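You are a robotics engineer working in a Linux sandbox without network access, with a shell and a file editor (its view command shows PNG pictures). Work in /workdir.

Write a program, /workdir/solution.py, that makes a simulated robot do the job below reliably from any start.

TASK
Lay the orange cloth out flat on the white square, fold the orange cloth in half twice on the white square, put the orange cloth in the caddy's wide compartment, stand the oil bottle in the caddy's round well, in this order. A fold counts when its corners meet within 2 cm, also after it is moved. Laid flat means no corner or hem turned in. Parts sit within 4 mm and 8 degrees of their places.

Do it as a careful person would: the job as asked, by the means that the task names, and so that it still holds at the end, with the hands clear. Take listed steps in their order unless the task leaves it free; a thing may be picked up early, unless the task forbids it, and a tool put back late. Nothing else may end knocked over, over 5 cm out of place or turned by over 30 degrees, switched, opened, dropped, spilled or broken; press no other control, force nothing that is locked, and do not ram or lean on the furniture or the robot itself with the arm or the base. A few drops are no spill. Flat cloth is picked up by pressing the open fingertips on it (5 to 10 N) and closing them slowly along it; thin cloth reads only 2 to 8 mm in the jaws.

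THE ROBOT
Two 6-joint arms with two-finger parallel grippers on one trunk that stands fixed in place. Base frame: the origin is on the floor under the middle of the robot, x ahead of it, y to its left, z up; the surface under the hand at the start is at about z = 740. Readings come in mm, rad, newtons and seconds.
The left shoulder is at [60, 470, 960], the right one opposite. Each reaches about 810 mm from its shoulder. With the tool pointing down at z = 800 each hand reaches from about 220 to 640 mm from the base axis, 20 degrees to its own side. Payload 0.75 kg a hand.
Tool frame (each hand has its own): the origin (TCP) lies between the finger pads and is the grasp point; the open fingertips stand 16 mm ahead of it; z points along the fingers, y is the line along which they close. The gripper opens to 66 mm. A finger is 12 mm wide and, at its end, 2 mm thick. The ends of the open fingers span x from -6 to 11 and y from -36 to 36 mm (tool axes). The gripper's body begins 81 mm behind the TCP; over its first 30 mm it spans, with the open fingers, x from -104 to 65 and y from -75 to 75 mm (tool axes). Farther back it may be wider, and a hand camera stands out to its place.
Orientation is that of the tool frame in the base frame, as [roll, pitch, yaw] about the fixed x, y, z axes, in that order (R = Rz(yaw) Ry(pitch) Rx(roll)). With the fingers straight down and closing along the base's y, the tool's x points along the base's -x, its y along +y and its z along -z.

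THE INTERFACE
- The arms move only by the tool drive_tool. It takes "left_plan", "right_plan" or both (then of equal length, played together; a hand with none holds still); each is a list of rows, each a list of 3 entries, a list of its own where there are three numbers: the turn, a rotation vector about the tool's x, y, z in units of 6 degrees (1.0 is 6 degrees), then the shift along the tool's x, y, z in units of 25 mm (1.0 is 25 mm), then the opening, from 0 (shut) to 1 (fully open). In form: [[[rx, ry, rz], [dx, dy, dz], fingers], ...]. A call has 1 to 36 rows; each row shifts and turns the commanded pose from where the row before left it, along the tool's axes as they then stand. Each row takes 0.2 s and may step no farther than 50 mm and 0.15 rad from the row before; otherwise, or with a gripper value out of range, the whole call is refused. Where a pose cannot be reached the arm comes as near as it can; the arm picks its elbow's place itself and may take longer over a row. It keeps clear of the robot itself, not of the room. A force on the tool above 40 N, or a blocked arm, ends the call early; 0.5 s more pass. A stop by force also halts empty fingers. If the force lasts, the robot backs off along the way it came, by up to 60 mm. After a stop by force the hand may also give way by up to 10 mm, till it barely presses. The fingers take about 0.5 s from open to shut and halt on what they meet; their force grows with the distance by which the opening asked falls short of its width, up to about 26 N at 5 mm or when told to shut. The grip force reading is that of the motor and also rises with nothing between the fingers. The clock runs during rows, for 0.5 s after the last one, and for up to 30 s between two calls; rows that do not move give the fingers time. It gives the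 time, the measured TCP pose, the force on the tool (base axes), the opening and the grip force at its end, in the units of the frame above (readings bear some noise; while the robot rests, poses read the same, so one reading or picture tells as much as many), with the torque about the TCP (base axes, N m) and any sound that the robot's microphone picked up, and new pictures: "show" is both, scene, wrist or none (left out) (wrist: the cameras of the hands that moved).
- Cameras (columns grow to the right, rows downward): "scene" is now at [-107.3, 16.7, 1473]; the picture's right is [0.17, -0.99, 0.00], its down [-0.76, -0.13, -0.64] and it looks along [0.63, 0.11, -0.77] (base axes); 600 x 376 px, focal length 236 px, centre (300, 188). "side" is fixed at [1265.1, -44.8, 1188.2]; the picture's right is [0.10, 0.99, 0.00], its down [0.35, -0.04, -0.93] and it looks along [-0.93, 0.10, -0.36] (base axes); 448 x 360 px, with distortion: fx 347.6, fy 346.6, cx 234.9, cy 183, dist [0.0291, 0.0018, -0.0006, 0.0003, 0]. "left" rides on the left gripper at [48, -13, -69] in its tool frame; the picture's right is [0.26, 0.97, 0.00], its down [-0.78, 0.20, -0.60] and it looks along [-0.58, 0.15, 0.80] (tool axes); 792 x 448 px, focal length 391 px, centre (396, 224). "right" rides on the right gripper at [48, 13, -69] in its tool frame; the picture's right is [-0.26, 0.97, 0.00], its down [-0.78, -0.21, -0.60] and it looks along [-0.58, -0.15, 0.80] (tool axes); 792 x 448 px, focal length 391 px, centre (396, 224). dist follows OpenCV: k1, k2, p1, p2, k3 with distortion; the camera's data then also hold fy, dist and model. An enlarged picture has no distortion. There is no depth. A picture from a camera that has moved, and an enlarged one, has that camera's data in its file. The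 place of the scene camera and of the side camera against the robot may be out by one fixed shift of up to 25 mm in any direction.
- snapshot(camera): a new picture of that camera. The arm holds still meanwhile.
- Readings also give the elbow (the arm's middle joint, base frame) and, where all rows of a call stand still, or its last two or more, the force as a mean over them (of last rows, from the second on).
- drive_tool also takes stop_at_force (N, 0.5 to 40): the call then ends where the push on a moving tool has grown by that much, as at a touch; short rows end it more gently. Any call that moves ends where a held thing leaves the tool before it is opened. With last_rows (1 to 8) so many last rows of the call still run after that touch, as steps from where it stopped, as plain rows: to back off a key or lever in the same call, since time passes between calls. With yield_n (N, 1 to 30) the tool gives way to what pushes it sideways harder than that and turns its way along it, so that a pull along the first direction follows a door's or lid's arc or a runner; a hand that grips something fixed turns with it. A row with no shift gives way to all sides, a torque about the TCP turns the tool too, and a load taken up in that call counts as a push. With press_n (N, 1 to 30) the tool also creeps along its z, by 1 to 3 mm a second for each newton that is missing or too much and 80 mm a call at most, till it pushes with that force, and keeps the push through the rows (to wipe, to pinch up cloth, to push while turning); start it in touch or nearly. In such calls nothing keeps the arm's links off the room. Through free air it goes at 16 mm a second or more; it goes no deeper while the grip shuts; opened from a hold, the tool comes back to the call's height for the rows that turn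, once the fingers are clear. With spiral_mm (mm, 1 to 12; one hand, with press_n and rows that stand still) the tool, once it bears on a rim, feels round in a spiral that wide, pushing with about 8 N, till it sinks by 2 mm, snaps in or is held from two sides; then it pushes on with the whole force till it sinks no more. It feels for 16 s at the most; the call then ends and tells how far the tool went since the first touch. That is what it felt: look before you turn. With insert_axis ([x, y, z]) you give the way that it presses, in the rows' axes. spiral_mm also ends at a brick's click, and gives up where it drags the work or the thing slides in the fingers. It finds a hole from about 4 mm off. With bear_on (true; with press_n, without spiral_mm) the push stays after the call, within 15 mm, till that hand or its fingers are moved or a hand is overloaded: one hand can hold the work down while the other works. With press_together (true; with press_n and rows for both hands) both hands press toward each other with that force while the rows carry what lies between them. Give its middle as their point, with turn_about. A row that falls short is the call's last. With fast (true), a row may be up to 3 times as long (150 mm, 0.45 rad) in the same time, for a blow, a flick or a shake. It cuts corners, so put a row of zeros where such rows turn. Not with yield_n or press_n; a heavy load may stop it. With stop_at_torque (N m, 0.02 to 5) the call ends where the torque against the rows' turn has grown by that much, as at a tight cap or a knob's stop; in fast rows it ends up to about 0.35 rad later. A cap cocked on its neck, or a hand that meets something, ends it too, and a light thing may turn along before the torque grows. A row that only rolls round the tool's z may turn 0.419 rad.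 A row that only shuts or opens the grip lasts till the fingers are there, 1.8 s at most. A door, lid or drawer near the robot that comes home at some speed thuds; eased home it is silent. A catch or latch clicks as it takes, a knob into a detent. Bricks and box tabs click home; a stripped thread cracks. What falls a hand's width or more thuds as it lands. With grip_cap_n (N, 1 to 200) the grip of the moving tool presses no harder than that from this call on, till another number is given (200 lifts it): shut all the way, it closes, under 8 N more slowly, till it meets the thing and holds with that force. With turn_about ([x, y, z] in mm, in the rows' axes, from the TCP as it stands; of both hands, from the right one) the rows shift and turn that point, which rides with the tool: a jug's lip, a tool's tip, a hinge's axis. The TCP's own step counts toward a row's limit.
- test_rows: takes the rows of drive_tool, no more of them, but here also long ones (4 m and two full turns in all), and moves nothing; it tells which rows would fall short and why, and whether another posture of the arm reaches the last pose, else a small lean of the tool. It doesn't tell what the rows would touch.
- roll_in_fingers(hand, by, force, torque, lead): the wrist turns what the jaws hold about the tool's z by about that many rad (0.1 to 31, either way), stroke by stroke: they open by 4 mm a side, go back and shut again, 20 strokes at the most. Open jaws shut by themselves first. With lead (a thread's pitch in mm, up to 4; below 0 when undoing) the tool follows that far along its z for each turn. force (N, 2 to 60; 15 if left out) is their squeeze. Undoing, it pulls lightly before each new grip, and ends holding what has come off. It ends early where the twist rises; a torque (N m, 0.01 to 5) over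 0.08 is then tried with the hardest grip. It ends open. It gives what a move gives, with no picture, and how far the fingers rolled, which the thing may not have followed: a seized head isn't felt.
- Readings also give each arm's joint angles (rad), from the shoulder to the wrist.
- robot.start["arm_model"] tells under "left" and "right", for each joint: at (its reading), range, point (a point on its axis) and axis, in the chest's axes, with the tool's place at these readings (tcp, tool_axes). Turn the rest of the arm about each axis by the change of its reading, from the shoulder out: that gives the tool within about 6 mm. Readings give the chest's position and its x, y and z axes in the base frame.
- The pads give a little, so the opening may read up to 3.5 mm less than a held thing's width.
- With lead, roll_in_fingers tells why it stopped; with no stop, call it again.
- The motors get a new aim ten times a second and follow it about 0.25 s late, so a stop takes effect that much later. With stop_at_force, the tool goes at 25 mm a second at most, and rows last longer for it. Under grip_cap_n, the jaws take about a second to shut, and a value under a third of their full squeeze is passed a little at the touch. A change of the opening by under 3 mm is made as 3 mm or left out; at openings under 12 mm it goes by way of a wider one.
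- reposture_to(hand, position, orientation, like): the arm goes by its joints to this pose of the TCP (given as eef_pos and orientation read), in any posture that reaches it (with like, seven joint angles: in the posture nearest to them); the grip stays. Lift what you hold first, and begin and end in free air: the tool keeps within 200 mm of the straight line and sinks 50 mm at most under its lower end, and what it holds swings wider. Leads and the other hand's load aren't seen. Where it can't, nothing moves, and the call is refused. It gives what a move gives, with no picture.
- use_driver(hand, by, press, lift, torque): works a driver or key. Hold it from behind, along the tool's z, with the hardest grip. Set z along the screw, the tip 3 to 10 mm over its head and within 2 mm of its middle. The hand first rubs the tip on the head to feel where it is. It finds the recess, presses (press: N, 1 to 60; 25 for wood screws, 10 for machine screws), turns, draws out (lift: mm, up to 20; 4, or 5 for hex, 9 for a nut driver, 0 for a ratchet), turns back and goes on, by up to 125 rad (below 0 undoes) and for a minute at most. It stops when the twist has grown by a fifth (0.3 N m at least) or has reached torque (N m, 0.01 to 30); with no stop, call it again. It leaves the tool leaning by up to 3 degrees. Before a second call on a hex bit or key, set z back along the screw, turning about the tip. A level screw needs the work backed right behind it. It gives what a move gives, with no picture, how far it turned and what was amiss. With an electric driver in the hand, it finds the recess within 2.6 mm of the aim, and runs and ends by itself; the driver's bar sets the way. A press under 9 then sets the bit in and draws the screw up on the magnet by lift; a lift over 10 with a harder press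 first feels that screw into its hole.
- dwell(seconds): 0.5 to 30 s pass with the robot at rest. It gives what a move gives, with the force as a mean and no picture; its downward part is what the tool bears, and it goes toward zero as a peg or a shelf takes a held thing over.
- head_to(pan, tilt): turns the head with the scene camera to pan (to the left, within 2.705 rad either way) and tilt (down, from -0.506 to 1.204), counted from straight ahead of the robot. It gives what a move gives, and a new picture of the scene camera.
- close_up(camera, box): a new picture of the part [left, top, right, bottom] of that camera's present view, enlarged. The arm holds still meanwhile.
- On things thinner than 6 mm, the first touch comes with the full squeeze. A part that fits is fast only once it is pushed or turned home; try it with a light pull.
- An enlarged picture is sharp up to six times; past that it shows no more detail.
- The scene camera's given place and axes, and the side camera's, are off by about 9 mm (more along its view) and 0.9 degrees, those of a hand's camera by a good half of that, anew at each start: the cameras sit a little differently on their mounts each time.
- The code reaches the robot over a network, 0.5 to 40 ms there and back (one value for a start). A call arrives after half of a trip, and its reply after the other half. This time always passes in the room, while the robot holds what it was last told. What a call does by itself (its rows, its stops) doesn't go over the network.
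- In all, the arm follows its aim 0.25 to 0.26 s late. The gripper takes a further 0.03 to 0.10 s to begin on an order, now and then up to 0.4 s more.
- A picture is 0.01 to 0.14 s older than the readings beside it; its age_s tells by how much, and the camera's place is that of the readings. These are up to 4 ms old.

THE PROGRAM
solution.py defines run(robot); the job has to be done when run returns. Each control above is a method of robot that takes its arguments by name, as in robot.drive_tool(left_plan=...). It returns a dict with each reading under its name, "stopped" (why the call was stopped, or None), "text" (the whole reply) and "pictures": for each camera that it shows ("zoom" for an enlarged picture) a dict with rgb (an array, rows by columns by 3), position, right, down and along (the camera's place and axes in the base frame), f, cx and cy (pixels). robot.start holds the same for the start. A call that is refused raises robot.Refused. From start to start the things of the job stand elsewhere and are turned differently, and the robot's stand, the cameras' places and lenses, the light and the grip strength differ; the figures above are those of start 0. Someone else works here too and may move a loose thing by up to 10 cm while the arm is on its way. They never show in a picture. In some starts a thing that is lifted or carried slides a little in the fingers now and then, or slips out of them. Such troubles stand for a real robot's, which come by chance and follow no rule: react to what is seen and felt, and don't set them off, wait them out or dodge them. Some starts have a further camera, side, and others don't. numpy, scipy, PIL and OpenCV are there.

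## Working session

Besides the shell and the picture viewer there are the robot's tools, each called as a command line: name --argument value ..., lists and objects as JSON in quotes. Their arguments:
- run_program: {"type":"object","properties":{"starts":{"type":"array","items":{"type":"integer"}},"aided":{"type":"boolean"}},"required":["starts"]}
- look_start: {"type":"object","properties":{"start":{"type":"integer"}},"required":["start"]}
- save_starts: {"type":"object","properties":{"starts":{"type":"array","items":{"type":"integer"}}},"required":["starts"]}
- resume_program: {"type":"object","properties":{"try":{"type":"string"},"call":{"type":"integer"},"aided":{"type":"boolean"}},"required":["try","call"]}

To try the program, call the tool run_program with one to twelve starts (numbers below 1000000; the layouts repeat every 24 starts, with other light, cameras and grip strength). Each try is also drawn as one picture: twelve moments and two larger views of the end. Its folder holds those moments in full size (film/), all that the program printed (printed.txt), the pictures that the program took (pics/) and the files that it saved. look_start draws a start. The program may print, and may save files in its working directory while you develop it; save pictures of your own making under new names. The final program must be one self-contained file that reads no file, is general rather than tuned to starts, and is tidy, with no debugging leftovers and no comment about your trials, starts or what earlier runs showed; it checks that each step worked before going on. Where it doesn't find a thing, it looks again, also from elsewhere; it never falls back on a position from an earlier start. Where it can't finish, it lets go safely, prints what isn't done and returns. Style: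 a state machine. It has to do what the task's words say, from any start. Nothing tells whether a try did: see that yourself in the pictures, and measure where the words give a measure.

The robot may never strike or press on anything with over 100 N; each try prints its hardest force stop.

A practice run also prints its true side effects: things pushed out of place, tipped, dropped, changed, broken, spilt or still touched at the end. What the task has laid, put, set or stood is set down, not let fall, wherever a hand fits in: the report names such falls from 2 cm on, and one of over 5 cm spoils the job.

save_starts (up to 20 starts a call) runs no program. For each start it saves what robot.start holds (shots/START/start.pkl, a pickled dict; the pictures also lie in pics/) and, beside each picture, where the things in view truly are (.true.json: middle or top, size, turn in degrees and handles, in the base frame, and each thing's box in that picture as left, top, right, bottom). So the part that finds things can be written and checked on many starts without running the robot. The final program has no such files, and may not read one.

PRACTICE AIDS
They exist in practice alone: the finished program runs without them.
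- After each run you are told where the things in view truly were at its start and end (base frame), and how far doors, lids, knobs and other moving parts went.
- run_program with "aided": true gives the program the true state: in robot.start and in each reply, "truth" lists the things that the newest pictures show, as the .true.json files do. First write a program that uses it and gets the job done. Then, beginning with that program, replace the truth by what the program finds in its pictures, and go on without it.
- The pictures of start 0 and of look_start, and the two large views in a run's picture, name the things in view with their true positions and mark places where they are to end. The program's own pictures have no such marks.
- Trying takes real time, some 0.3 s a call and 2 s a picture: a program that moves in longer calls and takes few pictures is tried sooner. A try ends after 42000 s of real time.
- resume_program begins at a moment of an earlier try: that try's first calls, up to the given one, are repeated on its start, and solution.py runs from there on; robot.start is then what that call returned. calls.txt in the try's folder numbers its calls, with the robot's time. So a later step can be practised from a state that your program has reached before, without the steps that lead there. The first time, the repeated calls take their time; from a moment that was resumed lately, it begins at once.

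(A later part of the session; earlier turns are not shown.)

```bash
cd /workdir; cat src/base.py src/handling.py
```

```text
"""Lay a cloth flat, fold it twice, put it in a caddy and stand a bottle in the caddy's well.

Lengths are in mm and angles in rad, in the base frame. A pose is (tip, axes): the point between
the fingertips and the tool's axes as columns.
"""
import collections
import copy
import re

import cv2
import numpy as np
from scipy import ndimage, optimize
from scipy.spatial.transform import Rotation

HANDS = ("left", "right")
SIDE = {"left": 1.0, "right": -1.0}
OTHER = {"left": "right", "right": "left"}
SHOULDER = {hand: np.array([60.0, 470.0 * SIDE[hand], 960.0]) for hand in HANDS}
UPPER_ARM, FOREARM, WRIST_TO_TIP, TCP_TO_TIP = 305.9, 300.0, 216.0, 16.0
WRIST_REACH, TIP_REACH = 586.0, 772.0
LOWEST_ELBOW = (302.0, 47.0)
FRICTION = np.array([1.5, 3.3, 5.9, 3.2, 2.8, 3.1]) / 1000
LOADED_FRICTION = np.array([0.0, 9.7, 0.0, 0.0, 0.0, 0.0]) / 1000
SAG = np.array([0.0, 20.2, 12.9, 0.0, 0.0, 0.0]) / 1000
COMPLIANCE = np.array([0.0, 2.2, 3.0, 0.0, 12.0, 0.0]) / 1e6  # rad per N mm
REVERSAL = np.array([1.0, 3.0, 3.0, 3.0, 3.0, 3.0]) / 1000
FULL_OPEN = 66.0
FINGER_CORNERS = np.array([[8.3, -33.8, 0.0], [8.3, 33.8, 0.0]])
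STAND_FRONT, STAND_TOP = 208.0, 833.0
UP = np.array([0.0, 0.0, 1.0])

TABLE = 740.0
TABLE_FRONT, TABLE_RIGHT = 300.0, 550.0  # from the middle of the white square
SQUARE = 380.0
CLOTH = 300.0
CADDY_TOP, CADDY_FLOOR = TABLE + 40.0, TABLE + 6.0
COMPARTMENT = np.array([196.0, 190.0])
WELL, WELL_TO_COMPARTMENT = 41.5, 126.5
BOTTLE, BOTTLE_HEIGHT, CAP, CAP_HEIGHT = 40.0, 114.0, 23.5, 16.0


# ---------------------------------------------------------------- geometry

def norm(v):
    return float(np.linalg.norm(v))


def unit(v):
    return np.asarray(v, float) / (norm(v) + 1e-12)


def heading(angle):
    return np.array([np.cos(angle), np.sin(angle)])


def bearing(v):
    return float(np.arctan2(v[1], v[0]))


def wrapped(angle, period=2 * np.pi):
    return (angle + period / 2) % period - period / 2


def cross2(a, b):
    return a[..., 0] * b[..., 1] - a[..., 1] * b[..., 0]


def turned(points, angle):
    c, s = np.cos(angle), np.sin(angle)
    return np.asarray(points, float) @ np.array([[c, s], [-s, c]])


def raised(points, z):
    points = np.asarray(points, float)[..., :2]
    return np.concatenate([points, np.full_like(points[..., :1], z)], -1)


def rectangle(middle, size, yaw=0.0):
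    return middle[:2] + turned(np.array([[-0.5, -0.5], [0.5, -0.5], [0.5, 0.5], [-0.5, 0.5]]) * size, yaw)


def spin(vector):
    return cv2.Rodrigues(np.asarray(vector, float))[0]


def attitude(yaw=0.0, tilt=0.0):
    """Tool axes with the fingers down, leaning by tilt toward the heading yaw; the jaws close level."""
    return spin(UP * yaw) @ spin([0.0, -tilt, 0.0]) @ np.diag([-1.0, 1.0, -1.0])


# ---------------------------------------------------------------- the arms

def radial(hand, point):
    return bearing(np.asarray(point)[:2] - SHOULDER[hand][:2])


def extension(hand, tip, axes):
    """How far the arm is stretched; low poses count for more, since the elbow stays above the shoulder."""
    wrist = tip - WRIST_TO_TIP * axes[:, 2] - SHOULDER[hand]
    from_elbow = np.hypot(max(norm(wrist[:2]) - LOWEST_ELBOW[0], 0.0), min(wrist[2] - LOWEST_ELBOW[1], 0.0))
    return max(norm(wrist), WRIST_REACH + from_elbow - (FOREARM - 8.0))


def joint_lines(hand, tip, axes):
    """A point on each joint's axis, and the axis, with the elbow up."""
    shoulder, wrist = SHOULDER[hand], tip - WRIST_TO_TIP * axes[:, 2]
    along, length = unit(wrist - shoulder), norm(wrist - shoulder)
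    across = unit(np.cross(UP, along))
    foot = (UPPER_ARM ** 2 - FOREARM ** 2 + length ** 2) / (2 * length)
    elbow = shoulder + foot * along + np.sqrt(max(UPPER_ARM ** 2 - foot ** 2, 0.0)) * np.cross(along, across)
    forearm = unit(wrist - elbow)
    return ([shoulder, shoulder, elbow, wrist, wrist, wrist],
            [UP, across, across, forearm, unit(np.cross(forearm, axes[:, 2])), axes[:, 2]])


def wrist_bend(hand, tip, axes):
    """How far the tool is bent down from the forearm's line; at zero the wrist locks."""
    _, lines = joint_lines(hand, tip, axes)
    return float(np.arctan2(np.cross(lines[3], axes[:, 2]) @ lines[1], lines[3] @ axes[:, 2]))


def wrist_roll(hand, tip, axes):
    """The angle of the last joint, which can't pass half a turn."""
    bend = joint_lines(hand, tip, axes)[1][4]
    return float(np.arctan2(np.cross(axes[:, 1], bend) @ axes[:, 2], bend @ axes[:, 1]))


def swing_and_twist(hand, before, after):
    """The swing of the tool's z and the twist about it from one pose to another, the way round that the wrist can go."""
    normal = np.cross(before[1][:, 2], after[1][:, 2])
    swing = unit(normal) * np.arctan2(norm(normal), before[1][:, 2] @ after[1][:, 2])
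    swung = spin(swing) @ before[1]
    twist = bearing(swung.T @ after[1][:, 0])
    roll = wrist_roll(hand, *before)
    roll += wrapped(wrist_roll(hand, after[0], swung) - roll) - twist
    return swing, twist + 2 * np.pi * np.round(roll / (2 * np.pi))


def displaced(lines, offsets, tip, axes):
    """The pose after each joint has turned by its offset."""
    for point, axis, angle in list(zip(*lines, offsets))[::-1]:
        turn = spin(axis * angle)
        tip, axes = point + turn @ (tip - point), turn @ axes
    return tip, axes


def within_reach(hand, tip, axes):
    """The axes, leant away from the shoulder or toward it just as far as the arm needs."""
    across = raised(heading(radial(hand, tip) + np.pi / 2), 0.0)
    for _ in range(180):
        if extension(hand, tip, axes) <= WRIST_REACH:
            break
        axes = spin(-0.01 * across) @ axes
    for _ in range(90):
        back = spin(0.01 * across) @ axes
        if wrist_bend(hand, tip, axes) >= 0.3 or extension(hand, tip, back) > WRIST_REACH:
            break
        axes = back
    return axes


def lean_from(partner, place, yaw):
    """The tilt that keeps a hand's body clear of the other hand."""
    if partner is None:
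        return 0.0
    toward = partner[:2] - place[:2]
    return float(heading(yaw) @ unit(toward) * np.interp(norm(toward), [220.0, 310.0], [0.45, 0.0]))


def level_attitude(hand, tip, yaw, partner=None):
    """The most upright (yaw, tilt) with level jaws, as near to yaw as the arm reaches; or None."""
    outward = radial(hand, tip)
    wanted = wrapped(yaw - outward, np.pi)
    for share in np.linspace(1.0, 0.0, 11):
        swing = wanted * share
        for tilt in np.arange(max(0.0, lean_from(partner, tip, outward + swing)), 0.81, 0.02):
            if extension(hand, tip, attitude(outward + swing, tilt)) <= WRIST_REACH - 3:
                if abs(np.sin(swing)) * np.sin(tilt) < 0.3:
                    return outward + swing, tilt
                break
    return None


def joint_turns(lines, before, after):
    """How far each joint turns on a short way between two poses."""
    effect = np.array([np.append(np.cross(axis, after[0] - point), 200 * axis) for point, axis in zip(*lines)]).T
    change = np.append(after[0] - before[0], 200 * Rotation.from_matrix(after[1] @ before[1].T).as_rotvec())
    return np.linalg.solve(effect.T @ effect + 25 * np.eye(6), effect.T @ change)


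def levers(lines, place):
    """For each joint, the lever of a downward force at this place."""
    return np.array([axis @ np.cross(place - point, -UP) for point, axis in zip(*lines)])


def joint_lag(lines, tip, axes, trend, push):
    """How far each joint rests from its command: by weight, by friction against its trend (-1 to 1) and by a push down."""
    load = levers(lines, tip - 120 * axes[:, 2]) / 500
    return SAG * load - trend * (FRICTION + LOADED_FRICTION * load) - push * COMPLIANCE * levers(lines, tip)


class Arms:
    """Drives both hands to true poses, allowing for the joints' offsets, sag and friction."""

    def __init__(self, robot):
        self.robot = robot
        self.last = robot.start
        self.offsets = {hand: np.zeros(6) for hand in HANDS}
        self.trend = {hand: np.zeros(6) for hand in HANDS}
        self.opening = {hand: self.width(hand) if self.width(hand) > 12 else 0.0 for hand in HANDS}
        self.sent, self.aims = {}, {}
        for hand in HANDS:
            self.take_over(hand)

    def take_over(self, hand):
        """Rows are relative to the robot's own command; this makes that command known, as after a stop."""
        tip, axes = self.pose(hand)
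        self.trend[hand] = np.zeros(6)
        for retreat in (0.0, 20.0):
            self.aims[hand] = tip + retreat * unit(SHOULDER[hand] - tip), axes
            self.sent[hand] = sent_tip, sent_axes = self.command(hand, self.aims[hand], self.trend[hand], 0.0)
            try:
                self.last = self.robot.reposture_to(
                    hand=hand, position=(sent_tip - TCP_TO_TIP * sent_axes[:, 2]).tolist(),
                    orientation=Rotation.from_matrix(sent_axes).as_euler("xyz").tolist(), like=self.last[hand + "_joint angles"])
                return
            except self.robot.Refused:
                continue
        self.sent[hand], self.aims[hand] = self.reading(hand), self.pose(hand)

    def command(self, hand, pose, trend, push):
        """What the robot has to be told for the tool to come to rest in this true pose."""
        lines = joint_lines(hand, *pose)
        return displaced(lines, -self.offsets[hand] - joint_lag(lines, *pose, trend, push), *pose)

    def reading(self, hand):
        axes = Rotation.from_euler("xyz", self.last[hand + "_orientation"]).as_matrix()
        return np.array(self.last[hand + "_eef_pos"]) + TCP_TO_TIP * axes[:, 2], axes

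    def pose(self, hand):
        reading = self.reading(hand)
        return displaced(joint_lines(hand, *reading), self.offsets[hand], *reading)

    def aim(self, hand):
        return self.aims[hand]

    def miss(self, hand):
        return self.pose(hand)[0] - self.aims[hand][0]

    def width(self, hand):
        return self.last[hand + "_grip_width"]

    def rows(self, hand, track):
        """The rows for a track, the command and trend that they end with, and whether they fell behind."""
        rows, behind = [], False
        (tip, axes), before, trend = self.sent[hand], self.aims[hand], self.trend[hand]
        for *wanted, opening, push in track:
            lines = joint_lines(hand, *wanted)
            trend = np.clip(trend + joint_turns(lines, before, wanted) / REVERSAL, -1, 1)
            if push:
                trend[1:3] = np.sign(levers(lines, wanted[0])[1:3])
            new_tip, new_axes = self.command(hand, wanted, trend, push)
            shift = axes.T @ (new_tip - TCP_TO_TIP * new_axes[:, 2] - tip + TCP_TO_TIP * axes[:, 2])
            turn = Rotation.from_matrix(axes.T @ new_axes).as_rotvec()
            behind = norm(shift) > 50.0 or norm(turn) > 0.152
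            shift = shift * min(1.0, 49.5 / (norm(shift) + 1e-9)) * (norm(shift) > 0.02)
            turn = turn * min(1.0, 0.148 / (norm(turn) + 1e-9)) * (norm(turn) > 1e-4)
            rows.append([(np.degrees(turn) / 6).tolist(), (shift / 25).tolist(),
                         float(np.clip(opening / FULL_OPEN, 0, 1))])
            new_axes = axes @ spin(turn)
            tip, axes = tip + axes @ shift + TCP_TO_TIP * (new_axes[:, 2] - axes[:, 2]), new_axes
            before = wanted
        return rows, (tip, axes), trend, behind

    def play(self, tracks, through_slips=True, **options):
        """Plays a (tip, axes, opening, downward push) for each row and hand. False if something cut it short.

        Thin cloth that settles in the jaws reads like a slip, so the caller checks whether it is really gone.
        """
        count = len(next(iter(tracks.values())))
        first, spare = 0, 3
        while first < count:
            plans = {hand: self.rows(hand, track[first:first + 36]) for hand, track in tracks.items()}
            if spare and count - first < 36 and any(plan[3] for plan in plans.values()):
                tracks = {hand: track + track[-1:] for hand, track in tracks.items()}
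                count, spare = count + 1, spare - 1
                continue
            self.last = self.robot.drive_tool(**{hand + "_plan": plans[hand][0] for hand in plans}, **options)
            stopped = self.last["stopped"] or ""
            cut = bool(stopped) or "out of reach" in self.last["text"]
            for hand, (rows, end, trend, _) in plans.items():
                self.sent[hand], self.trend[hand], self.opening[hand] = end, trend, rows[-1][2] * FULL_OPEN
                self.aims[hand] = tracks[hand][first + len(rows) - 1][:2]
            for hand in HANDS if cut else ():
                self.take_over(hand)
            slip = re.search(r"row (\d+).*left the tool", stopped)
            if cut and not (slip and through_slips):
                return False
            first += int(slip.group(1)) if slip else 36
        return True

    def move(self, paths, speed=220.0, push=0.0, **options):
        """Moves hands together through equally many waypoints (tip, axes, opening); None keeps a value."""
        now = {hand: (*self.aim(hand), self.opening[hand]) for hand in paths}
        tracks = {hand: [] for hand in paths}
        for points in zip(*paths.values()):
            goals, turns, count = {}, {}, 1.0
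            for hand, point in zip(paths, points):
                tip, axes, opening = (old if new is None else new
                                      for old, new in zip(now[hand], (*point, None, None)))
                tip = tip - unit(tip - SHOULDER[hand]) * max(0.0, norm(tip - SHOULDER[hand]) - TIP_REACH)
                goals[hand] = (tip, within_reach(hand, tip, axes), opening)
                turns[hand] = swing_and_twist(hand, now[hand][:2], goals[hand][:2])
                count = max(count, norm(tip - now[hand][0]) / (0.2 * speed), norm(np.append(*turns[hand])) / 0.135)
            for share in np.linspace(0, 1, int(np.ceil(count - 1e-6)) + 1)[1:]:
                for hand in paths:
                    tip = now[hand][0] + share * (goals[hand][0] - now[hand][0])
                    swing, twist = turns[hand]
                    axes = within_reach(hand, tip, spin(share * swing) @ now[hand][1] @ spin(share * twist * UP))
                    opening = goals[hand][2]
                    if opening > 12:
                        opening = max(12.0, now[hand][2] + share * (opening - now[hand][2]))
                    tracks[hand].append((tip, axes, opening, push))
            now = goals
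        return self.play(tracks, **options)

    def rest(self, hands, rows=1, **options):
        return self.play({hand: [(*self.aim(hand), self.opening[hand], 0.0)] * rows for hand in hands}, **options)


# ---------------------------------------------------------------- handling cloth

PRESS = 9.0  # newtons
CREEP = 1.4 * UP  # a row that doesn't move at all would wait for the fingers


class Pinch:
    """Where a hand is to pinch: the outer finger's spot, the way from it to the inner finger, and the opening.

    The inner finger stays put while the jaws shut, unless the pinch is centred. Partner is the other hand's place,
    and thickness is what the jaws read at least when they have a good hold.
    """

    def __init__(self, hand, outer, inward, opening, centred=False, partner=None, stance=None, thickness=1.45):
        self.hand, self.opening, self.centred, self.thickness = hand, opening, centred, thickness
        self.middle = outer + unit(inward) * opening / 2
        outward = heading(radial(hand, self.middle))
        utmost = self.middle + outward * (6.0 + max(0.0, outward @ unit(inward)) * opening / 2 * (not centred))
        self.stance = stance or level_attitude(hand, raised(utmost, TABLE), bearing(inward) + np.pi / 2, partner)
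        if self.middle[0] < STAND_FRONT + 7 + 0.1 * abs(self.middle[1] - SHOULDER[hand][1]):
            self.stance = None
        if self.stance:
            self.yaw, self.tilt = self.stance
            self.axes = attitude(self.yaw, self.tilt)
            self.sign = np.sign(self.axes[:2, 1] @ inward)
            self.line = self.sign * self.axes[:2, 1]
            self.askew = abs(float(cross2(self.line, unit(inward))))

    @classmethod
    def at_tip(cls, hand, tip, partner=None, opening=30.0):
        """A small bite of a tip, along its middle line; a larger one would crease it for good."""
        return cls(hand, tip.place - 2.0 * tip.inward, tip.inward, opening, partner=partner)

    @classmethod
    def along_hem(cls, hand, place, along, inside, inset, opening, centred=False):
        """A pleat across a hem, with both fingers on the cloth even where the jaws can't be set parallel to it."""
        across = turned(unit(along), np.pi / 2)
        across *= np.sign(across @ inside)
        pinch = cls(hand, place - opening / 2 * unit(along) + inset * across, along, opening, centred)
        if pinch.stance:
            pinch.middle = pinch.middle + across * max(0.0, pinch.askew * opening / 2 - 2.0)
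        return pinch

    def touch(self):
        """The tool's tip when the fingers touch down."""
        pad = np.clip(2.5 + 20 * self.tilt, -4.0, 9.0)
        return raised(self.middle - pad * self.axes[:2, 0], touch_height(self.axes))

    def face_about(self):
        """The same pinch with the hand turned by half a turn."""
        self.yaw, self.tilt, self.sign = wrapped(self.yaw + np.pi), -self.tilt, -self.sign
        self.axes = attitude(self.yaw, self.tilt)

    def rolled(self, angle):
        """The axes with the outer finger raised by this angle."""
        return spin(angle * raised(turned(self.line, np.pi / 2), 0.0)) @ self.axes

    def widen(self, more):
        self.opening += more
        if not self.centred:
            self.middle = self.middle + self.line * (more / 2 + 3.0)


def touch_height(axes):
    return TABLE + 0.5 + 9.0 * norm(axes[:2, 2])


class Handler:
    """The hands' moves with the cloth."""

    def __init__(self, arms):
        self.arms = arms
        self.held = {}
        self.nudge = 25.0

    def holds(self, *hands):
        return all(hand in self.held and 0.7 < self.arms.width(hand) < 14 for hand in hands)

    def hover(self, spots):
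        """Steers the tips till they stand right above their spots. Gives the aims that this took."""
        aims = dict(spots)
        for _ in range(3):
            self.arms.move({hand: [(aim + 7 * UP,)] for hand, aim in aims.items()}, speed=60)
            off = {hand: raised(self.arms.pose(hand)[0] - spot, 0.0) for hand, spot in spots.items()}
            if max(map(norm, off.values())) < 0.9:
                break
            aims = {hand: aims[hand] - 0.8 * np.clip(off[hand], -6, 6) for hand in spots}
        return aims

    def press_on(self, spots):
        """From just above, sets each tip on its spot and presses. Gives the poses that keep up the push."""
        arms = self.arms
        arms.play({hand: [(spot + height * UP, arms.aim(hand)[1], arms.opening[hand], push)
                          for height, push in ((4.0, 0.0), (0.5, 0.0), (0.0, PRESS))] for hand, spot in spots.items()})
        return {hand: (raised(spot, arms.pose(hand)[0][2] - 0.5), arms.aim(hand)[1]) for hand, spot in spots.items()}

    def shut_on(self, pinches):
        spots = {p.hand: p.touch() for p in pinches}
        poses, tracks = self.press_on(self.hover(spots) if pinches[0].centred else spots), {}
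        for p in pinches:
            tip, axes = poses[p.hand]
            slide = 0.0 if p.centred else p.sign / 2
            tracks[p.hand] = [(tip + slide * (p.opening - width) * axes[:, 1] + CREEP * (0.5 - row % 2), axes, width, PRESS)
                              for row, width in enumerate((*np.linspace(p.opening, 13.0, 6)[1:], 0.0, 0.0), 1)]
            self.held[p.hand] = p
        self.arms.play(tracks)

    def pinch(self, pinches, from_side=0.0):
        """Presses the open fingertips on the cloth and shuts them. True if every hand then holds some."""
        arms = self.arms
        if not arms.move({p.hand: [(p.touch() + [0, SIDE[p.hand] * from_side, 80], p.axes, p.opening),
                                   (p.touch() + 40 * UP,), (p.touch() + 12 * UP,)] for p in pinches}):
            return False
        self.shut_on(pinches)
        missed = [p for p in pinches if arms.width(p.hand) < p.thickness]
        if missed:
            for p in missed:
                p.widen(10.0)
            arms.move({p.hand: [(arms.aim(p.hand)[0] + UP, None, 20.0), (arms.aim(p.hand)[0] + 2 * UP, None, p.opening),
                                (arms.aim(p.hand)[0] + 20 * UP,), (p.touch() + 16 * UP,)] for p in missed})
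            self.shut_on(missed)
        return self.holds(*(p.hand for p in pinches))

    def let_go(self, hands, sweep=(0.0, 0.0), floor=TABLE):
        """Opens the jaws close above the floor and lifts them; a sweep lays over the flap that stood in them."""
        arms, paths = self.arms, {}
        high = [hand for hand in hands if self.holds(hand) and arms.aim(hand)[0][2] > floor + 25]
        for nearer in (0.0, 0.2, 0.2) if high else ():
            places = {hand: arms.aim(hand)[0] + nearer * (SHOULDER[hand] - arms.aim(hand)[0]) for hand in high}
            if arms.move({hand: [(raised(place, floor + 18),)] for hand, place in places.items()}, speed=120):
                break
        for hand in hands:
            tip = arms.aim(hand)[0]
            away = tip + raised(sweep, 0.0)
            paths[hand] = [(tip + CREEP, None, 16.0), (tip, None, 16.0 if any(sweep) else 36.0),
                           (tip + CREEP,), (away,), (away + 45 * UP,)]
            self.held.pop(hand, None)
        arms.move(paths, speed=110)

    def drag(self, strokes):
        """Presses the fingertips on the cloth and slides it: (from, to) for each hand. False if out of reach."""
        stances = {hand: level_attitude(hand, raised(max(ends, key=lambda p: norm(p - SHOULDER[hand][:2])), TABLE),
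                                        radial(hand, ends[1]), strokes[OTHER[hand]][1]) for hand, ends in strokes.items()}
        if not all(stances.values()):
            return False
        arms = self.arms
        axes = {hand: attitude(*stance) for hand, stance in stances.items()}
        spots = {hand: raised(strokes[hand][0], touch_height(axes[hand])) for hand in strokes}
        if not arms.move({hand: [(spot + 70 * UP, axes[hand], 16.0), (spot + 12 * UP,)] for hand, spot in spots.items()}):
            return False
        poses = self.press_on(spots)
        arms.move({hand: [(poses[hand][0] + raised(end - start, 0.0),)] for hand, (start, end) in strokes.items()}, 70, PRESS)
        arms.move({hand: [(arms.aim(hand)[0] + 45 * UP,)] for hand in strokes}, speed=110)
        return True

    def stroke(self, pinches, steps):
        """The inner finger pins the cloth while the outer one goes through (opening, height above the cloth) steps."""
        arms = self.arms

        def pose(p, pin, width, lift):
            return pin + raised(-p.line * width / 2, lift / 2), p.rolled(lift / width), width

        pins = {p.hand: p.touch() + raised(p.line * p.opening / 2, 0.0) for p in pinches}
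        starts = {p.hand: pose(p, pins[p.hand], *steps[0]) for p in pinches}
        if not arms.move({hand: [(tip + 70 * UP, axes, width), (tip + 35 * UP,), (tip + 12 * UP,)]
                          for hand, (tip, axes, width) in starts.items()}):
            return
        pressed = self.press_on({hand: start[0] for hand, start in starts.items()})
        arms.play({p.hand: [(*pose(p, pins[p.hand] + pressed[p.hand][0] - starts[p.hand][0], *step), PRESS)
                            for step in steps[1:]] for p in pinches})
        arms.move({p.hand: [(arms.aim(p.hand)[0] + 50 * UP,)] for p in pinches}, speed=130)

    def smooth(self, pinches):
        """A pinch backward: the outer finger skims over the corner and unfolds what lies on top of it."""
        self.stroke(pinches, list(zip(np.linspace(13.0, FULL_OPEN, 9), np.linspace(2.6, 0.8, 9))))

    def uncurl(self, pinches):
        """A smoothed corner still points up. Held down and nudged inward, it gets a slight crease the other way."""
        self.stroke(pinches, [(13.0, 2.6), (19.0, 2.2), (25.0, 1.6), (30.0, 0.8), (34.0, 0.0), (34.0, -0.3),
                              (30.0, -0.3), (self.nudge, -0.3)])

    @staticmethod
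    def trail(length, travel, slack=20.0, last=6.0):
        """(distance, height) of a hand that lays hanging cloth down: level at first, so that its end trails."""
        laid = min(25 + slack, 0.3 * length)
        return [(0.0, length + slack), (travel - length + laid - 10, length - laid), (travel - 25, last + 12), (travel, last)]

    def lay_kite(self, start, end):
        """Hangs the cloth from the right hand and draws it out on the table. True if the hand still holds it."""
        arms = self.arms
        tip, upright = arms.aim("right")[0], attitude(bearing(end - start) + np.pi / 2)
        arms.move({"right": [(raised(tip[:2] + 25 * self.held["right"].line, TABLE + 90),)]})
        if self.holds("right"):
            arms.move({"right": [(raised((tip[:2] + start) / 2, TABLE + 380), upright), (raised(start, TABLE + 445), upright)]})
            self.put_down({"right": [(raised(start + gone * unit(end - start), TABLE + height), upright)
                                     for gone, height in self.trail(392.0, norm(end - start), 32.0, 14.0)]})
        return self.holds("right")

    def put_down(self, paths, speed=200.0):
        self.arms.move(paths, speed=speed)

    def lay(self, start, end, length, span, ease=16.0, splay=None):
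        """Both hands lift the cloth till it hangs by this length, stretch it across the way and lay it from start to end.

        Jaws that hold corners are turned to the splay, which keeps the hem between them from rolling over.
        True if both hands still hold the cloth.
        """
        arms = self.arms
        tips = {hand: arms.pose(hand)[0][:2] for hand in HANDS}
        middle, line = (tips["left"] + tips["right"]) / 2, tips["left"] - tips["right"]
        turn = wrapped(np.pi / 2 - bearing(line))
        yaws = {hand: radial(hand, tips[hand]) + wrapped(bearing(arms.aim(hand)[1][:2, 1]) - np.pi / 2 - radial(hand, tips[hand]))
                for hand in HANDS}
        twists = {hand: 0.0 if splay is None else -SIDE[hand] * splay - wrapped(yaws[hand] - bearing(line), np.pi) for hand in HANDS}

        def waypoint(hand, place, height, share, width, twisted=0.0):
            half = SIDE[hand] * width / 2 * heading(bearing(line) + share * turn)
            tip = raised(place + half, TABLE + height)
            yaw = yaws[hand] + share * turn + twisted * twists[hand]
            yaw = np.clip(yaw, radial(hand, tip) - 2.6, radial(hand, tip) + 2.6)
            return tip, attitude(yaw, lean_from(place - half, tip, yaw))

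        arms.move({hand: [(raised(tips[hand] - SIDE[hand] * ease / 2 * unit(line), TABLE + 45),)] for hand in HANDS})
        if not self.holds(*HANDS):
            return False
        lift, down = {}, {}
        for hand in HANDS:
            lift[hand] = [waypoint(hand, middle + share * (start - middle), np.interp(share, [0.0, 0.8], [90.0, length + 35]),
                                   share, norm(line) - ease, share / 2) for share in np.linspace(0, 1, 6)]
            lift[hand].append(waypoint(hand, start, length + 35, 1.0, span, 0.5))
            down[hand] = [waypoint(hand, start + gone * unit(end - start), height, 1.0, span, twisted)
                          for (gone, height), twisted in zip(self.trail(length, norm(end - start)), (0.5, 0.7, 1.0, 1.0))]
            tip, axes = down[hand][-1]
            yaw = bearing(axes[:2, 1]) - np.pi / 2
            if extension(hand, tip, axes) > WRIST_REACH:
                stance = level_attitude(hand, raised(tip, TABLE), yaw)
                if stance:
                    axes = attitude(*stance) @ spin(np.pi * UP * (abs(wrapped(stance[0] - yaw)) > np.pi / 2))
            down[hand][-2:] = [(tip + 9 * norm(axes[:2, 2]) * UP, axes) for tip, _ in down[hand][-2:]]
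        arms.move(lift)
        self.put_down(down)
        return self.holds(*HANDS)

    def fan(self, target):
        """The left hand carries its end of a strip's spine over to the other end, and lets go there.

        It first peels the strip back along the diagonal, then circles the spine's middle, so the flap is never slack.
        """
        arms = self.arms
        start = arms.pose("left")[0][:2]
        along = unit(target - start)
        across = turned(along, np.pi / 2)
        pivot = (start + target) / 2 - 17 * across
        yaw = wrapped(bearing(arms.aim("left")[1][:2, 1]) - np.pi / 2)

        def mirrored(angle, height, share=1.0):
            normal = turned(along, angle)
            return (raised(start + 2 * share * normal * ((pivot - start) @ normal), TABLE + height),
                    attitude(yaw - share * (np.pi - 2 * angle)))

        peel = [mirrored(np.pi / 4, height, share) for share, height in ((0.15, 35.0), (0.5, 75.0), (1.0, 40.0))]
        circle = [mirrored(np.pi / 4 * left, np.interp(left, [0.0, 0.15, 0.7, 1.0], [12.0, 35.0, 35.0, 40.0]))
                  for left in np.linspace(1, 0, 9)[1:]]
        arms.move({"left": peel + circle}, speed=110)
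        self.let_go(["left"], sweep=-22 * across, floor=TABLE + 4)
```

```bash
cd /workdir; cat src/job_look.py src/job_flat.py src/job_fold.py src/grip.py
```

```text
# ---------------------------------------------------------------- the job

NEAR, FAR = (3, 0), (2, 1)  # the corners for the left and the right hand
TURNED_IN = 9.5  # a corner that looks cut off by more is folded


class Job:
    """A state machine: each state is a method that acts, checks the outcome and gives the next state, or None."""

    STEPS = ("lay the cloth flat on the square", "fold it in half twice", "put it in the caddy", "stand the bottle in the well")
    HEAD_POSES = ((0.0, 0.85), (-0.25, 0.95), (0.25, 0.75))

    def __init__(self, robot):
        self.robot = robot
        self.arms = Arms(robot)
        self.eyes = Eyes(robot, self.arms)
        self.handler = Handler(self.arms)
        self.done = [False] * len(self.STEPS)
        self.spent = collections.Counter()
        self.random = np.random.default_rng(0)
        self.square, self.view, self.cloth = None, None, None
        self.well, self.caddy_yaw, self.grip = None, 0.0, None
        self.just_held, self.flaps, self.cuts = [], [], None
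        self.spine_end, self.inset = None, 0.0

    def spend(self, what, most):
        self.spent[what] += 1
        return self.spent[what] <= most

    # ------------------------------------------------------------ moving about and looking

    def park(self, hands=HANDS, wide=True):
        """Lifts the hands and takes them to the sides, out of the scene camera's way."""
        paths = {}
        for hand in hands:
            tip, axes = self.arms.aim(hand)
            place = np.array([340.0, 470.0 * SIDE[hand], 1010.0])
            if not wide:
                place = np.array([np.clip(tip[0], 330.0, 520.0), self.square[1] + 250.0 * SIDE[hand], 900.0])
                place[1] = SIDE[hand] * max(SIDE[hand] * place[1], 230.0)
            if norm(tip - place) > 30:
                paths[hand] = [(raised(tip, max(tip[2], 840.0)), axes), (place, attitude(-0.3 * SIDE[hand]), 36.0)]
        if paths:
            self.arms.move(paths, speed=240)

    def step_aside(self):
        """Takes the left hand out of the view of the caddy and the bottle."""
        tip, axes = self.arms.aim("left")
        place = np.array([290.0, 610.0, 1030.0])
        if norm(tip - place) > 30:
            self.arms.move({"left": [(raised(tip, max(tip[2], 930.0)), axes), (place, attitude(0.5))]}, speed=240)

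    def find_square(self):
        """Finds the white square, and from the hands' pictures of it how the arms and cameras truly sit."""
        self.park()
        self.eyes.turn_head(*self.HEAD_POSES[self.spent["square"]])
        middle = rough_square(self.eyes.scene(raised(rectangle(np.array([520.0, 20.0]), (680, 800)), TABLE)))
        if middle is not None:
            scene = self.eyes.scene(raised(rectangle(middle, SQUARE + 130), TABLE))
            self.square = self.eyes.calibrate(middle, scene, self.shots_around(middle))
        if self.square is not None:
            return self.take_tip
        return self.find_square if self.spend("square", len(self.HEAD_POSES) - 1) else None

    def shots_around(self, middle):
        shots = {hand: [] for hand in HANDS}
        for around, distance, height in ((1.6, 370, 260), (2.4, 270, 330), (1.4, 250, 280), (1.8, 220, 180)):
            paths = {}
            for hand in HANDS:
                tip = raised(middle + distance * heading(SIDE[hand] * around), TABLE + height + 20 * self.spent["square"])
                tip[0] = np.clip(tip[0], 290.0, 560.0)
                toward = middle - tip[:2]
                paths[hand] = [(tip, attitude(bearing(toward), np.arctan2(norm(toward), height) - 0.42), FULL_OPEN)]
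            self.arms.move(paths, speed=240)
            self.arms.rest(HANDS, show="wrist")
            for hand in HANDS:
                shots[hand].append(self.eyes.raw_wrist(hand))
        return shots

    def see_cloth(self):
        zone = rectangle(self.square + [0, -170], (680, 820))
        outline = orange_outline(self.eyes.scene(raised(zone, TABLE)), self.square)
        if outline is not None:
            low, high = outline.points.min(0), outline.points.max(0)
            zone = rectangle((low + high) / 2, np.maximum(high - low + 70, (200, 460)))
            self.view = self.eyes.scene(raised(zone, TABLE))
            outline = orange_outline(self.view, self.square) or outline
        self.cloth = outline
        return outline

    def look_elsewhere(self, state):
        return state if self.spend('look', 1) else None

    def see_caddy(self):
        """Finds the well and the caddy's heading; a well that is hidden keeps its last place."""
        view = self.eyes.scene(raised(rectangle(self.square + [20, 420], (520, 560)), CADDY_TOP))
        well = find_well(view, self.square + [100, 330], 140)
        if well is not None:
            self.well, self.caddy_yaw = well, caddy_yaw(view, well)
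        return view

    def on_table(self, pinch):
        offset = pinch.middle - self.square
        return bool(pinch.stance) and offset[0] > 14 - TABLE_FRONT and offset[1] > 14 - TABLE_RIGHT

    # ------------------------------------------------------------ states that lay the cloth flat

    def survey(self):
        """Looks at the free cloth and picks the next step from how open it lies."""
        self.done = [False] * len(self.STEPS)
        self.park(wide=False)
        cloth = self.see_cloth()
        if cloth is None:
            return self.look_elsewhere(self.survey)
        sheet = Sheet(cloth)
        slack = 1.0 + 0.12 * np.clip(self.spent["lay"] - 3, 0, 4)
        turned_in = sheet.cuts > TURNED_IN * slack
        if self.lies_open(4.0):
            rounds, before, self.cuts = self.spent["smooth"], self.cuts, sheet.cuts
            self.flaps = [k for k in range(4) if rounds == 0 or turned_in[k] and (rounds == 1 or sheet.cuts[k] < before[k] - 3)]
            if self.flaps and self.spend("smooth", 4):
                return self.smooth_corners
        if not turned_in.any() and self.lies_open(1.4 * slack):
            if self.spend("uncurl", 1):
                return self.uncurl_corners
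            if self.lies_open(slack) and self.lies_on_square():
                self.done[0] = True
                return self.fold_once
            if self.spend("tug", 2):
                return self.tug
        if cloth.area > 0.58 * CLOTH ** 2 and self.spent["hem"] < (6 if cloth.area > 0.85 * CLOTH ** 2 else 2):
            return self.take_hem
        return self.take_tip

    def lies_open(self, slack):
        """Whether the outline is a full square with straight sides."""
        sheet = Sheet(self.cloth)
        return (self.cloth.area > (1.02 - 0.035 * slack) * CLOTH ** 2 and sheet.fill > 1 - 0.015 * slack
                and max(sheet.waviness) < 9 * slack)

    def lies_on_square(self):
        return np.abs(self.cloth.points - self.square).max() < SQUARE / 2 + 1 and abs(Sheet(self.cloth).yaw) < 0.13

    def flat_place(self):
        """Where the open cloth is best laid: on the square, as near to the hands' common reach as that allows."""
        return self.square + np.clip([470.0, 0.0] - self.square, [-22, -18], [22, 18])

    def corner_pinches(self, sheet, pair, insets, opening):
        """For the left and the right corner of a pair, as far as insets names them and the hands reach them."""
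        pinches = [Pinch(hand, sheet.corners[k] + insets[k] * sheet.inward[k], sheet.inward[k], opening, partner=sheet.corners[other])
                   for hand, k, other in zip(HANDS, pair, pair[::-1]) if k in insets]
        pinches = [pinch for pinch in pinches if self.on_table(pinch)]
        if pinches:
            self.park([hand for hand in HANDS if hand not in (pinch.hand for pinch in pinches)], wide=False)
        return pinches

    def smooth_corners(self):
        """A corner that has been pinched stays folded over until a finger has pressed it flat."""
        sheet = Sheet(self.cloth)
        insets = {k: max(-3.0, min(2 * sheet.gaps[k] - 42, sheet.gaps[k] - 4)) for k in self.flaps}
        for pair in (NEAR, FAR):
            pinches = self.corner_pinches(sheet, pair, insets, FULL_OPEN)
            if pinches:
                self.handler.smooth(pinches)
        return self.survey

    def uncurl_corners(self):
        """The near corners were the last ones held; if they stayed curled up they would stand off the folded cloth."""
        pinches = self.corner_pinches(Sheet(self.cloth), NEAR, dict.fromkeys(NEAR, 7.0), 34.0)
        if pinches:
            self.handler.uncurl(pinches)
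        return self.survey

    def slide_to(self, place):
        """Two fingertips near the leading corners slide the open cloth to a place and pull it straight."""
        sheet = Sheet(self.cloth)
        ahead = 1.0 if place[0] > sheet.middle[0] else -1.0
        for behind, inside in ((32.0, 18.0), (45.0, 15.0), (60.0, 13.0), (80.0, 13.0), (110.0, 13.0)):
            strokes = {}
            for hand, index in zip(HANDS, FAR if ahead > 0 else NEAR):
                inset = np.array([ahead * behind, SIDE[hand] * inside])
                goal = place + np.array([ahead * np.mean(sheet.sides[::2]), SIDE[hand] * (sheet.sides[2 - int(ahead)] + 8)]) / 2
                strokes[hand] = (sheet.corners[index] - turned(inset, sheet.yaw), goal - inset)
            if self.handler.drag(strokes):
                return True
        return False

    def tug(self):
        return self.survey if self.slide_to(self.flat_place()) else self.take_hem

    def take_tip(self):
        """The right hand takes the likeliest corner and draws the cloth out by it."""
        self.park()
        cloth = self.see_cloth()
        if cloth is None:
            return self.look_elsewhere(self.take_tip)
        tips = [(corner_odds(self.view, cloth, tip) + self.random.uniform(0.0, 0.3), tip) for tip in cloth.tips]
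        tips += [(-9.0, Tip(point, unit(cloth.middle - point))) for point in cloth.points[::20]]
        choices = []
        for odds, tip in tips:
            pinch = Pinch.at_tip("right", tip, opening=30.0 + 8.0 * min(self.spent["miss"], 2))
            if self.on_table(pinch):
                again = any(norm(tip.place - spot) < 50 for spot in self.just_held)
                choices.append((odds - 0.5 * pinch.tilt - 2.0 * pinch.askew - 2.5 * again, pinch))
        self.just_held, self.spent["hem"] = [], 0
        if not choices:
            return self.fetch
        pinch = max(choices, key=lambda choice: choice[0])[1]
        start = np.array([max(335.0, self.square[0] - 225), min(self.square[1] + 160, 175.0)])
        if self.handler.pinch([pinch]) and self.handler.lay_kite(start, start + 540 * heading(-1.36)):
            self.spent["miss"] = self.spent["tail"] = self.spent["apex"] = 0
            return self.take_tail
        self.spent["miss"] += 1
        self.handler.let_go(["right"])
        return self.take_tip

    def fetch(self):
        """The left hand brings cloth that the right one can't reach to the middle of the table."""
        cloth = self.cloth
        pinches = [Pinch("left", point, cloth.middle - point, 40.0) for point in cloth.points[::10]]
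        pinches = [pinch for pinch in pinches if self.on_table(pinch)]
        if not pinches or not self.spend("fetch", 4):
            return None
        if self.handler.pinch([min(pinches, key=lambda pinch: pinch.tilt + pinch.askew + pinch.middle[1] / 500)]):
            self.arms.move({"left": [(self.arms.aim("left")[0] + 40 * UP,), (np.array([400.0, -60.0, TABLE + 40]),)]})
        self.handler.let_go(["left"])
        return self.take_tip

    def drop_anchor(self):
        self.just_held = [self.arms.pose("right")[0][:2]]
        self.handler.let_go(list(self.handler.held) or ["right"])
        return self.take_tip

    def take_tail(self):
        """The left hand takes the hem near the far end; stretched between the hands, the cloth hangs as a triangle."""
        cloth = self.see_cloth()
        if cloth is None:
            return self.drop_anchor
        anchor = self.arms.pose("right")[0][:2]
        reaches = np.linalg.norm(cloth.points - anchor, axis=1)
        index = int(np.argmax(reaches))
        tail, choices = cloth.points[index], []
        for way in (1, -1):
            steps = int(np.clip(cloth.edge_from(index, way)[2] - 26, 46, 80) / Outline.STEP)
            before, spot, after = cloth.points[(index + way * steps + np.array([-9, 0, 9])) % len(reaches)]
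            pinch = Pinch.along_hem("left", spot, way * (after - before), turned(after - before, np.pi / 2), 9.0, 36.0)
            spread = abs(cross2(unit(spot - tail), unit(anchor - tail)))
            if self.on_table(pinch) and spread > 0.4:
                choices.append((min(spread, 0.75) + steps / 100 - 0.2 * pinch.tilt, pinch))
        if not choices or reaches.max() < 352 - 14 * min(self.spent["short"], 3):
            self.spent["short"] += 1
            return self.drop_anchor
        if not self.handler.pinch([max(choices, key=lambda choice: choice[0])[1]]):
            self.handler.let_go(["left"])
            self.park(["left"])
            return self.take_tail if self.spend("tail", 3) else self.drop_anchor
        span = norm(self.arms.pose("left")[0][:2] - anchor) + 5
        start = np.array([max(275.0, self.square[0] - 275), min(self.square[1] + 140, 175.0) - span / 2])
        if not self.handler.lay(start, start + [335, 0], 240.0, span):
            self.handler.let_go(HANDS)
            return self.survey
        self.handler.let_go(["left"])
        return self.take_apex

    def take_apex(self):
        """The triangle's apex is a neighbour of the held corner; by these two the cloth hangs open."""
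        self.park(["left"], wide=False)
        cloth = self.see_cloth()
        if cloth is None or not self.handler.holds("right"):
            return self.drop_anchor
        anchor = self.arms.pose("right")[0][:2]
        apex = cloth.farthest(cloth.points @ heading(np.pi + 0.25))
        pinch = Pinch.at_tip("left", apex, anchor)
        if not (self.on_table(pinch) and 205 < norm(apex.place - anchor) < 335):
            return self.drop_anchor
        if not self.handler.pinch([pinch]):
            self.handler.let_go(["left"])
            return self.take_apex if self.spend("apex", 3) else self.drop_anchor
        return self.lay_open

    def take_hem(self):
        """Both hands take two neighbouring corners of the roughly spread cloth.

        Taken by its far corners the cloth is laid down turned over, so what was tucked under comes to lie on top.
        """
        sheet, choices = Sheet(self.cloth), []
        is_open = self.lies_open(4.0)
        tips = sheet.tips
        if is_open:
            tips = [Tip(corner + gap * inward, inward) if cut > TURNED_IN else tip
                    for tip, corner, inward, gap, cut in zip(tips, sheet.corners, sheet.inward, sheet.gaps, sheet.cuts)]
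        for pair in [FAR] if is_open and self.spent["back"] < 2 else (FAR, NEAR, (0, 1), (2, 3)):
            left, right = sorted((tips[k] for k in pair), key=lambda tip: -tip.place[1])
            line = left.place - right.place
            pinches = [Pinch.at_tip("left", left, right.place), Pinch.at_tip("right", right, left.place)]
            clean = left.cornerness + right.cornerness
            if (all(map(self.on_table, pinches)) and 205 < norm(line) < 335 and unit(line)[1] > 0.3
                    and (clean > 1.2 or self.cloth.area > 0.75 * CLOTH ** 2)):
                again = sum(norm(tip.place - spot) < 60 for tip in (left, right) for spot in self.just_held)
                value = 0.5 * clean - 0.4 * again - sum(0.3 * p.tilt + p.askew for p in pinches) + unit(line)[1]
                choices.append((value + 0.4 * (pair == FAR) + self.random.uniform(0, 0.15), pinches))
        if not choices:
            if is_open and self.spend("back", 2):
                self.slide_to(np.array([max(430.0, self.square[0] - 125), 0.6 * self.square[1]]))
                self.park(wide=False)
                return self.take_hem if self.see_cloth() else self.survey
            return self.take_tip
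        self.spent["hem"] += 1
        if not self.handler.pinch(max(choices, key=lambda choice: choice[0])[1]):
            self.handler.let_go(HANDS)
            return self.survey
        return self.lay_open

    def lay_open(self):
        """Hung by two corners, the cloth falls open; it is laid toward the robot so that the free hem trails."""
        span = norm(self.arms.pose("left")[0] - self.arms.pose("right")[0])
        span += np.clip(276 - span, 3, 16)
        y = self.flat_place()[1]
        end = max(np.clip(self.square[0] - 155, 287.0, 315.0), self.square[0] - TABLE_FRONT + 35)
        farthest = SHOULDER["left"][0] + np.sqrt(745.0 ** 2 - (SHOULDER["left"][1] + abs(y) - span / 2) ** 2)
        self.handler.lay(np.array([min(end + 375, farthest), y]), np.array([end, y]), 288.0, span, splay=0.7)
        self.just_held = [self.arms.pose(hand)[0][:2] for hand in HANDS]
        self.handler.let_go(HANDS)
        self.spent["lay"] += 1
        self.spent["tug"] = self.spent["smooth"] = self.spent["uncurl"] = self.spent["back"] = 0
        return self.survey

    # ------------------------------------------------------------ states that fold the cloth and put it away

    def fold_once(self):
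        """Lifted by the middles of its side hems, the cloth hangs in half; it is laid down so, spine first."""
        arms, corners = self.arms, Sheet(self.cloth).corners
        pinches = []
        for hand, near, far in (("left", 3, 2), ("right", 0, 1)):
            middle = (corners[near] + corners[far]) / 2
            pinches.append(Pinch.along_hem(hand, middle, corners[far] - corners[near], self.cloth.middle - middle, 11.0, 40.0, True))
        if not all(map(self.on_table, pinches)):
            return self.take_hem
        if pinches[0].yaw < 0:
            pinches[0].face_about()  # the left hand needs half a turn to the right for the second fold
        if not self.handler.pinch(pinches):
            self.handler.let_go(HANDS)
            return self.survey
        self.inset = self.cloth.depth(arms.pose("left")[0])
        span = norm(arms.pose("left")[0] - arms.pose("right")[0])
        room = (SQUARE - np.mean(Sheet(self.cloth).sides[1::2])) / 2 - 8
        end = np.array([max(self.square[0] - 166, 345.0 if self.square[1] > -30 else 0.0),
                        self.square[1] + np.clip(60 - self.square[1], -room, room)])
        if not self.handler.lay(end + [230, 0], end, 132.0, span + 2, ease=4.0):
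            self.handler.let_go(HANDS)
            return self.survey
        self.spine_end = arms.pose("right")[0][:2]
        self.handler.let_go(["right"], sweep=(-22.0, 0.0))
        return self.fold_twice

    def fold_twice(self):
        """The left hand, which has kept its hold, folds the strip's left half onto the right one."""
        self.park(["right"])
        sheet = Sheet(self.cloth) if self.see_cloth() else None
        start = self.arms.pose("left")[0][:2]
        along = unit(self.spine_end - start)
        edge = sheet and crossing((start, along), (sheet.corners[0], unit(sheet.corners[1] - sheet.corners[0])))
        if edge is None or norm(edge - self.spine_end) > 35 or not 125 < sheet.sides[0] < 175:
            self.handler.let_go(["left"])
            return self.survey
        self.handler.fan(edge + turned([self.overshoot - self.inset, -self.shy], bearing(along)))
        return self.check_quarter

    def check_quarter(self):
        self.step_aside()
        if self.see_cloth() is None:
            return self.survey
        sides = Sheet(self.cloth).sides
        if sides.min() < 120 or sides.max() > 180:
            return self.survey
        self.done[1] = True
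        return self.take_spine

    def take_spine(self):
        """The left hand takes the middle of the last fold, which faces the caddy and wraps all the layers."""
        self.see_caddy()
        if self.well is None:
            return self.look_elsewhere(self.check_quarter)
        corners = Sheet(self.cloth).corners
        inward = turned(unit(corners[2] - corners[3]), -np.pi / 2)
        pinch = Pinch("left", corners[2:].mean(0) - 6 * inward, inward, 40.0, stance=(bearing(inward) + np.pi / 2, 0.0))
        if not self.on_table(pinch):
            return self.survey
        pinch.axes = within_reach("left", raised(pinch.middle + 24 * inward, TABLE), pinch.rolled(-0.18))
        if not self.handler.pinch([pinch]):
            self.handler.let_go(["left"])
            return self.check_quarter if self.spend("spine", 3) else None
        return self.stow_cloth

    def stow_cloth(self):
        """Trailing behind the hand, the folded cloth slides over the caddy's wall and sinks into the compartment."""
        arms = self.arms
        tip = arms.aim("left")[0]
        arms.move({"left": [(raised(tip[:2] - 25 * self.handler.held["left"].line, TABLE + 40), attitude(self.caddy_yaw))]}, speed=110)
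        middle, way = self.well - WELL_TO_COMPARTMENT * heading(self.caddy_yaw), heading(self.caddy_yaw + np.pi / 2)
        path = ((-175, 75), (-40, 75), (42, 48), (72, 20))
        self.handler.put_down({"left": [(raised(middle + gone * way, TABLE + height), attitude(self.caddy_yaw))
                                        for gone, height in path]}, 110)
        self.handler.let_go(["left"], sweep=4 * way, floor=CADDY_FLOOR)
        return self.check_stowed

    def check_stowed(self):
        self.step_aside()
        self.look_caddy()
        self.done[2] = True
        return self.take_bottle


class BottleGrip:
    """Where the bottle's foot is in the tool frame, and how the hand's camera corrects the well's place."""

    def __init__(self, offset, tilt, well_error):
        self.offset, self.tilt, self.well_error = offset, tilt, well_error

    def foot(self, tip, axes):
        return tip + axes @ self.offset

    def pose(self, foot, lean):
        axes = attitude(radial("left", foot), self.tilt + lean)
        return foot - axes @ self.offset, axes
```

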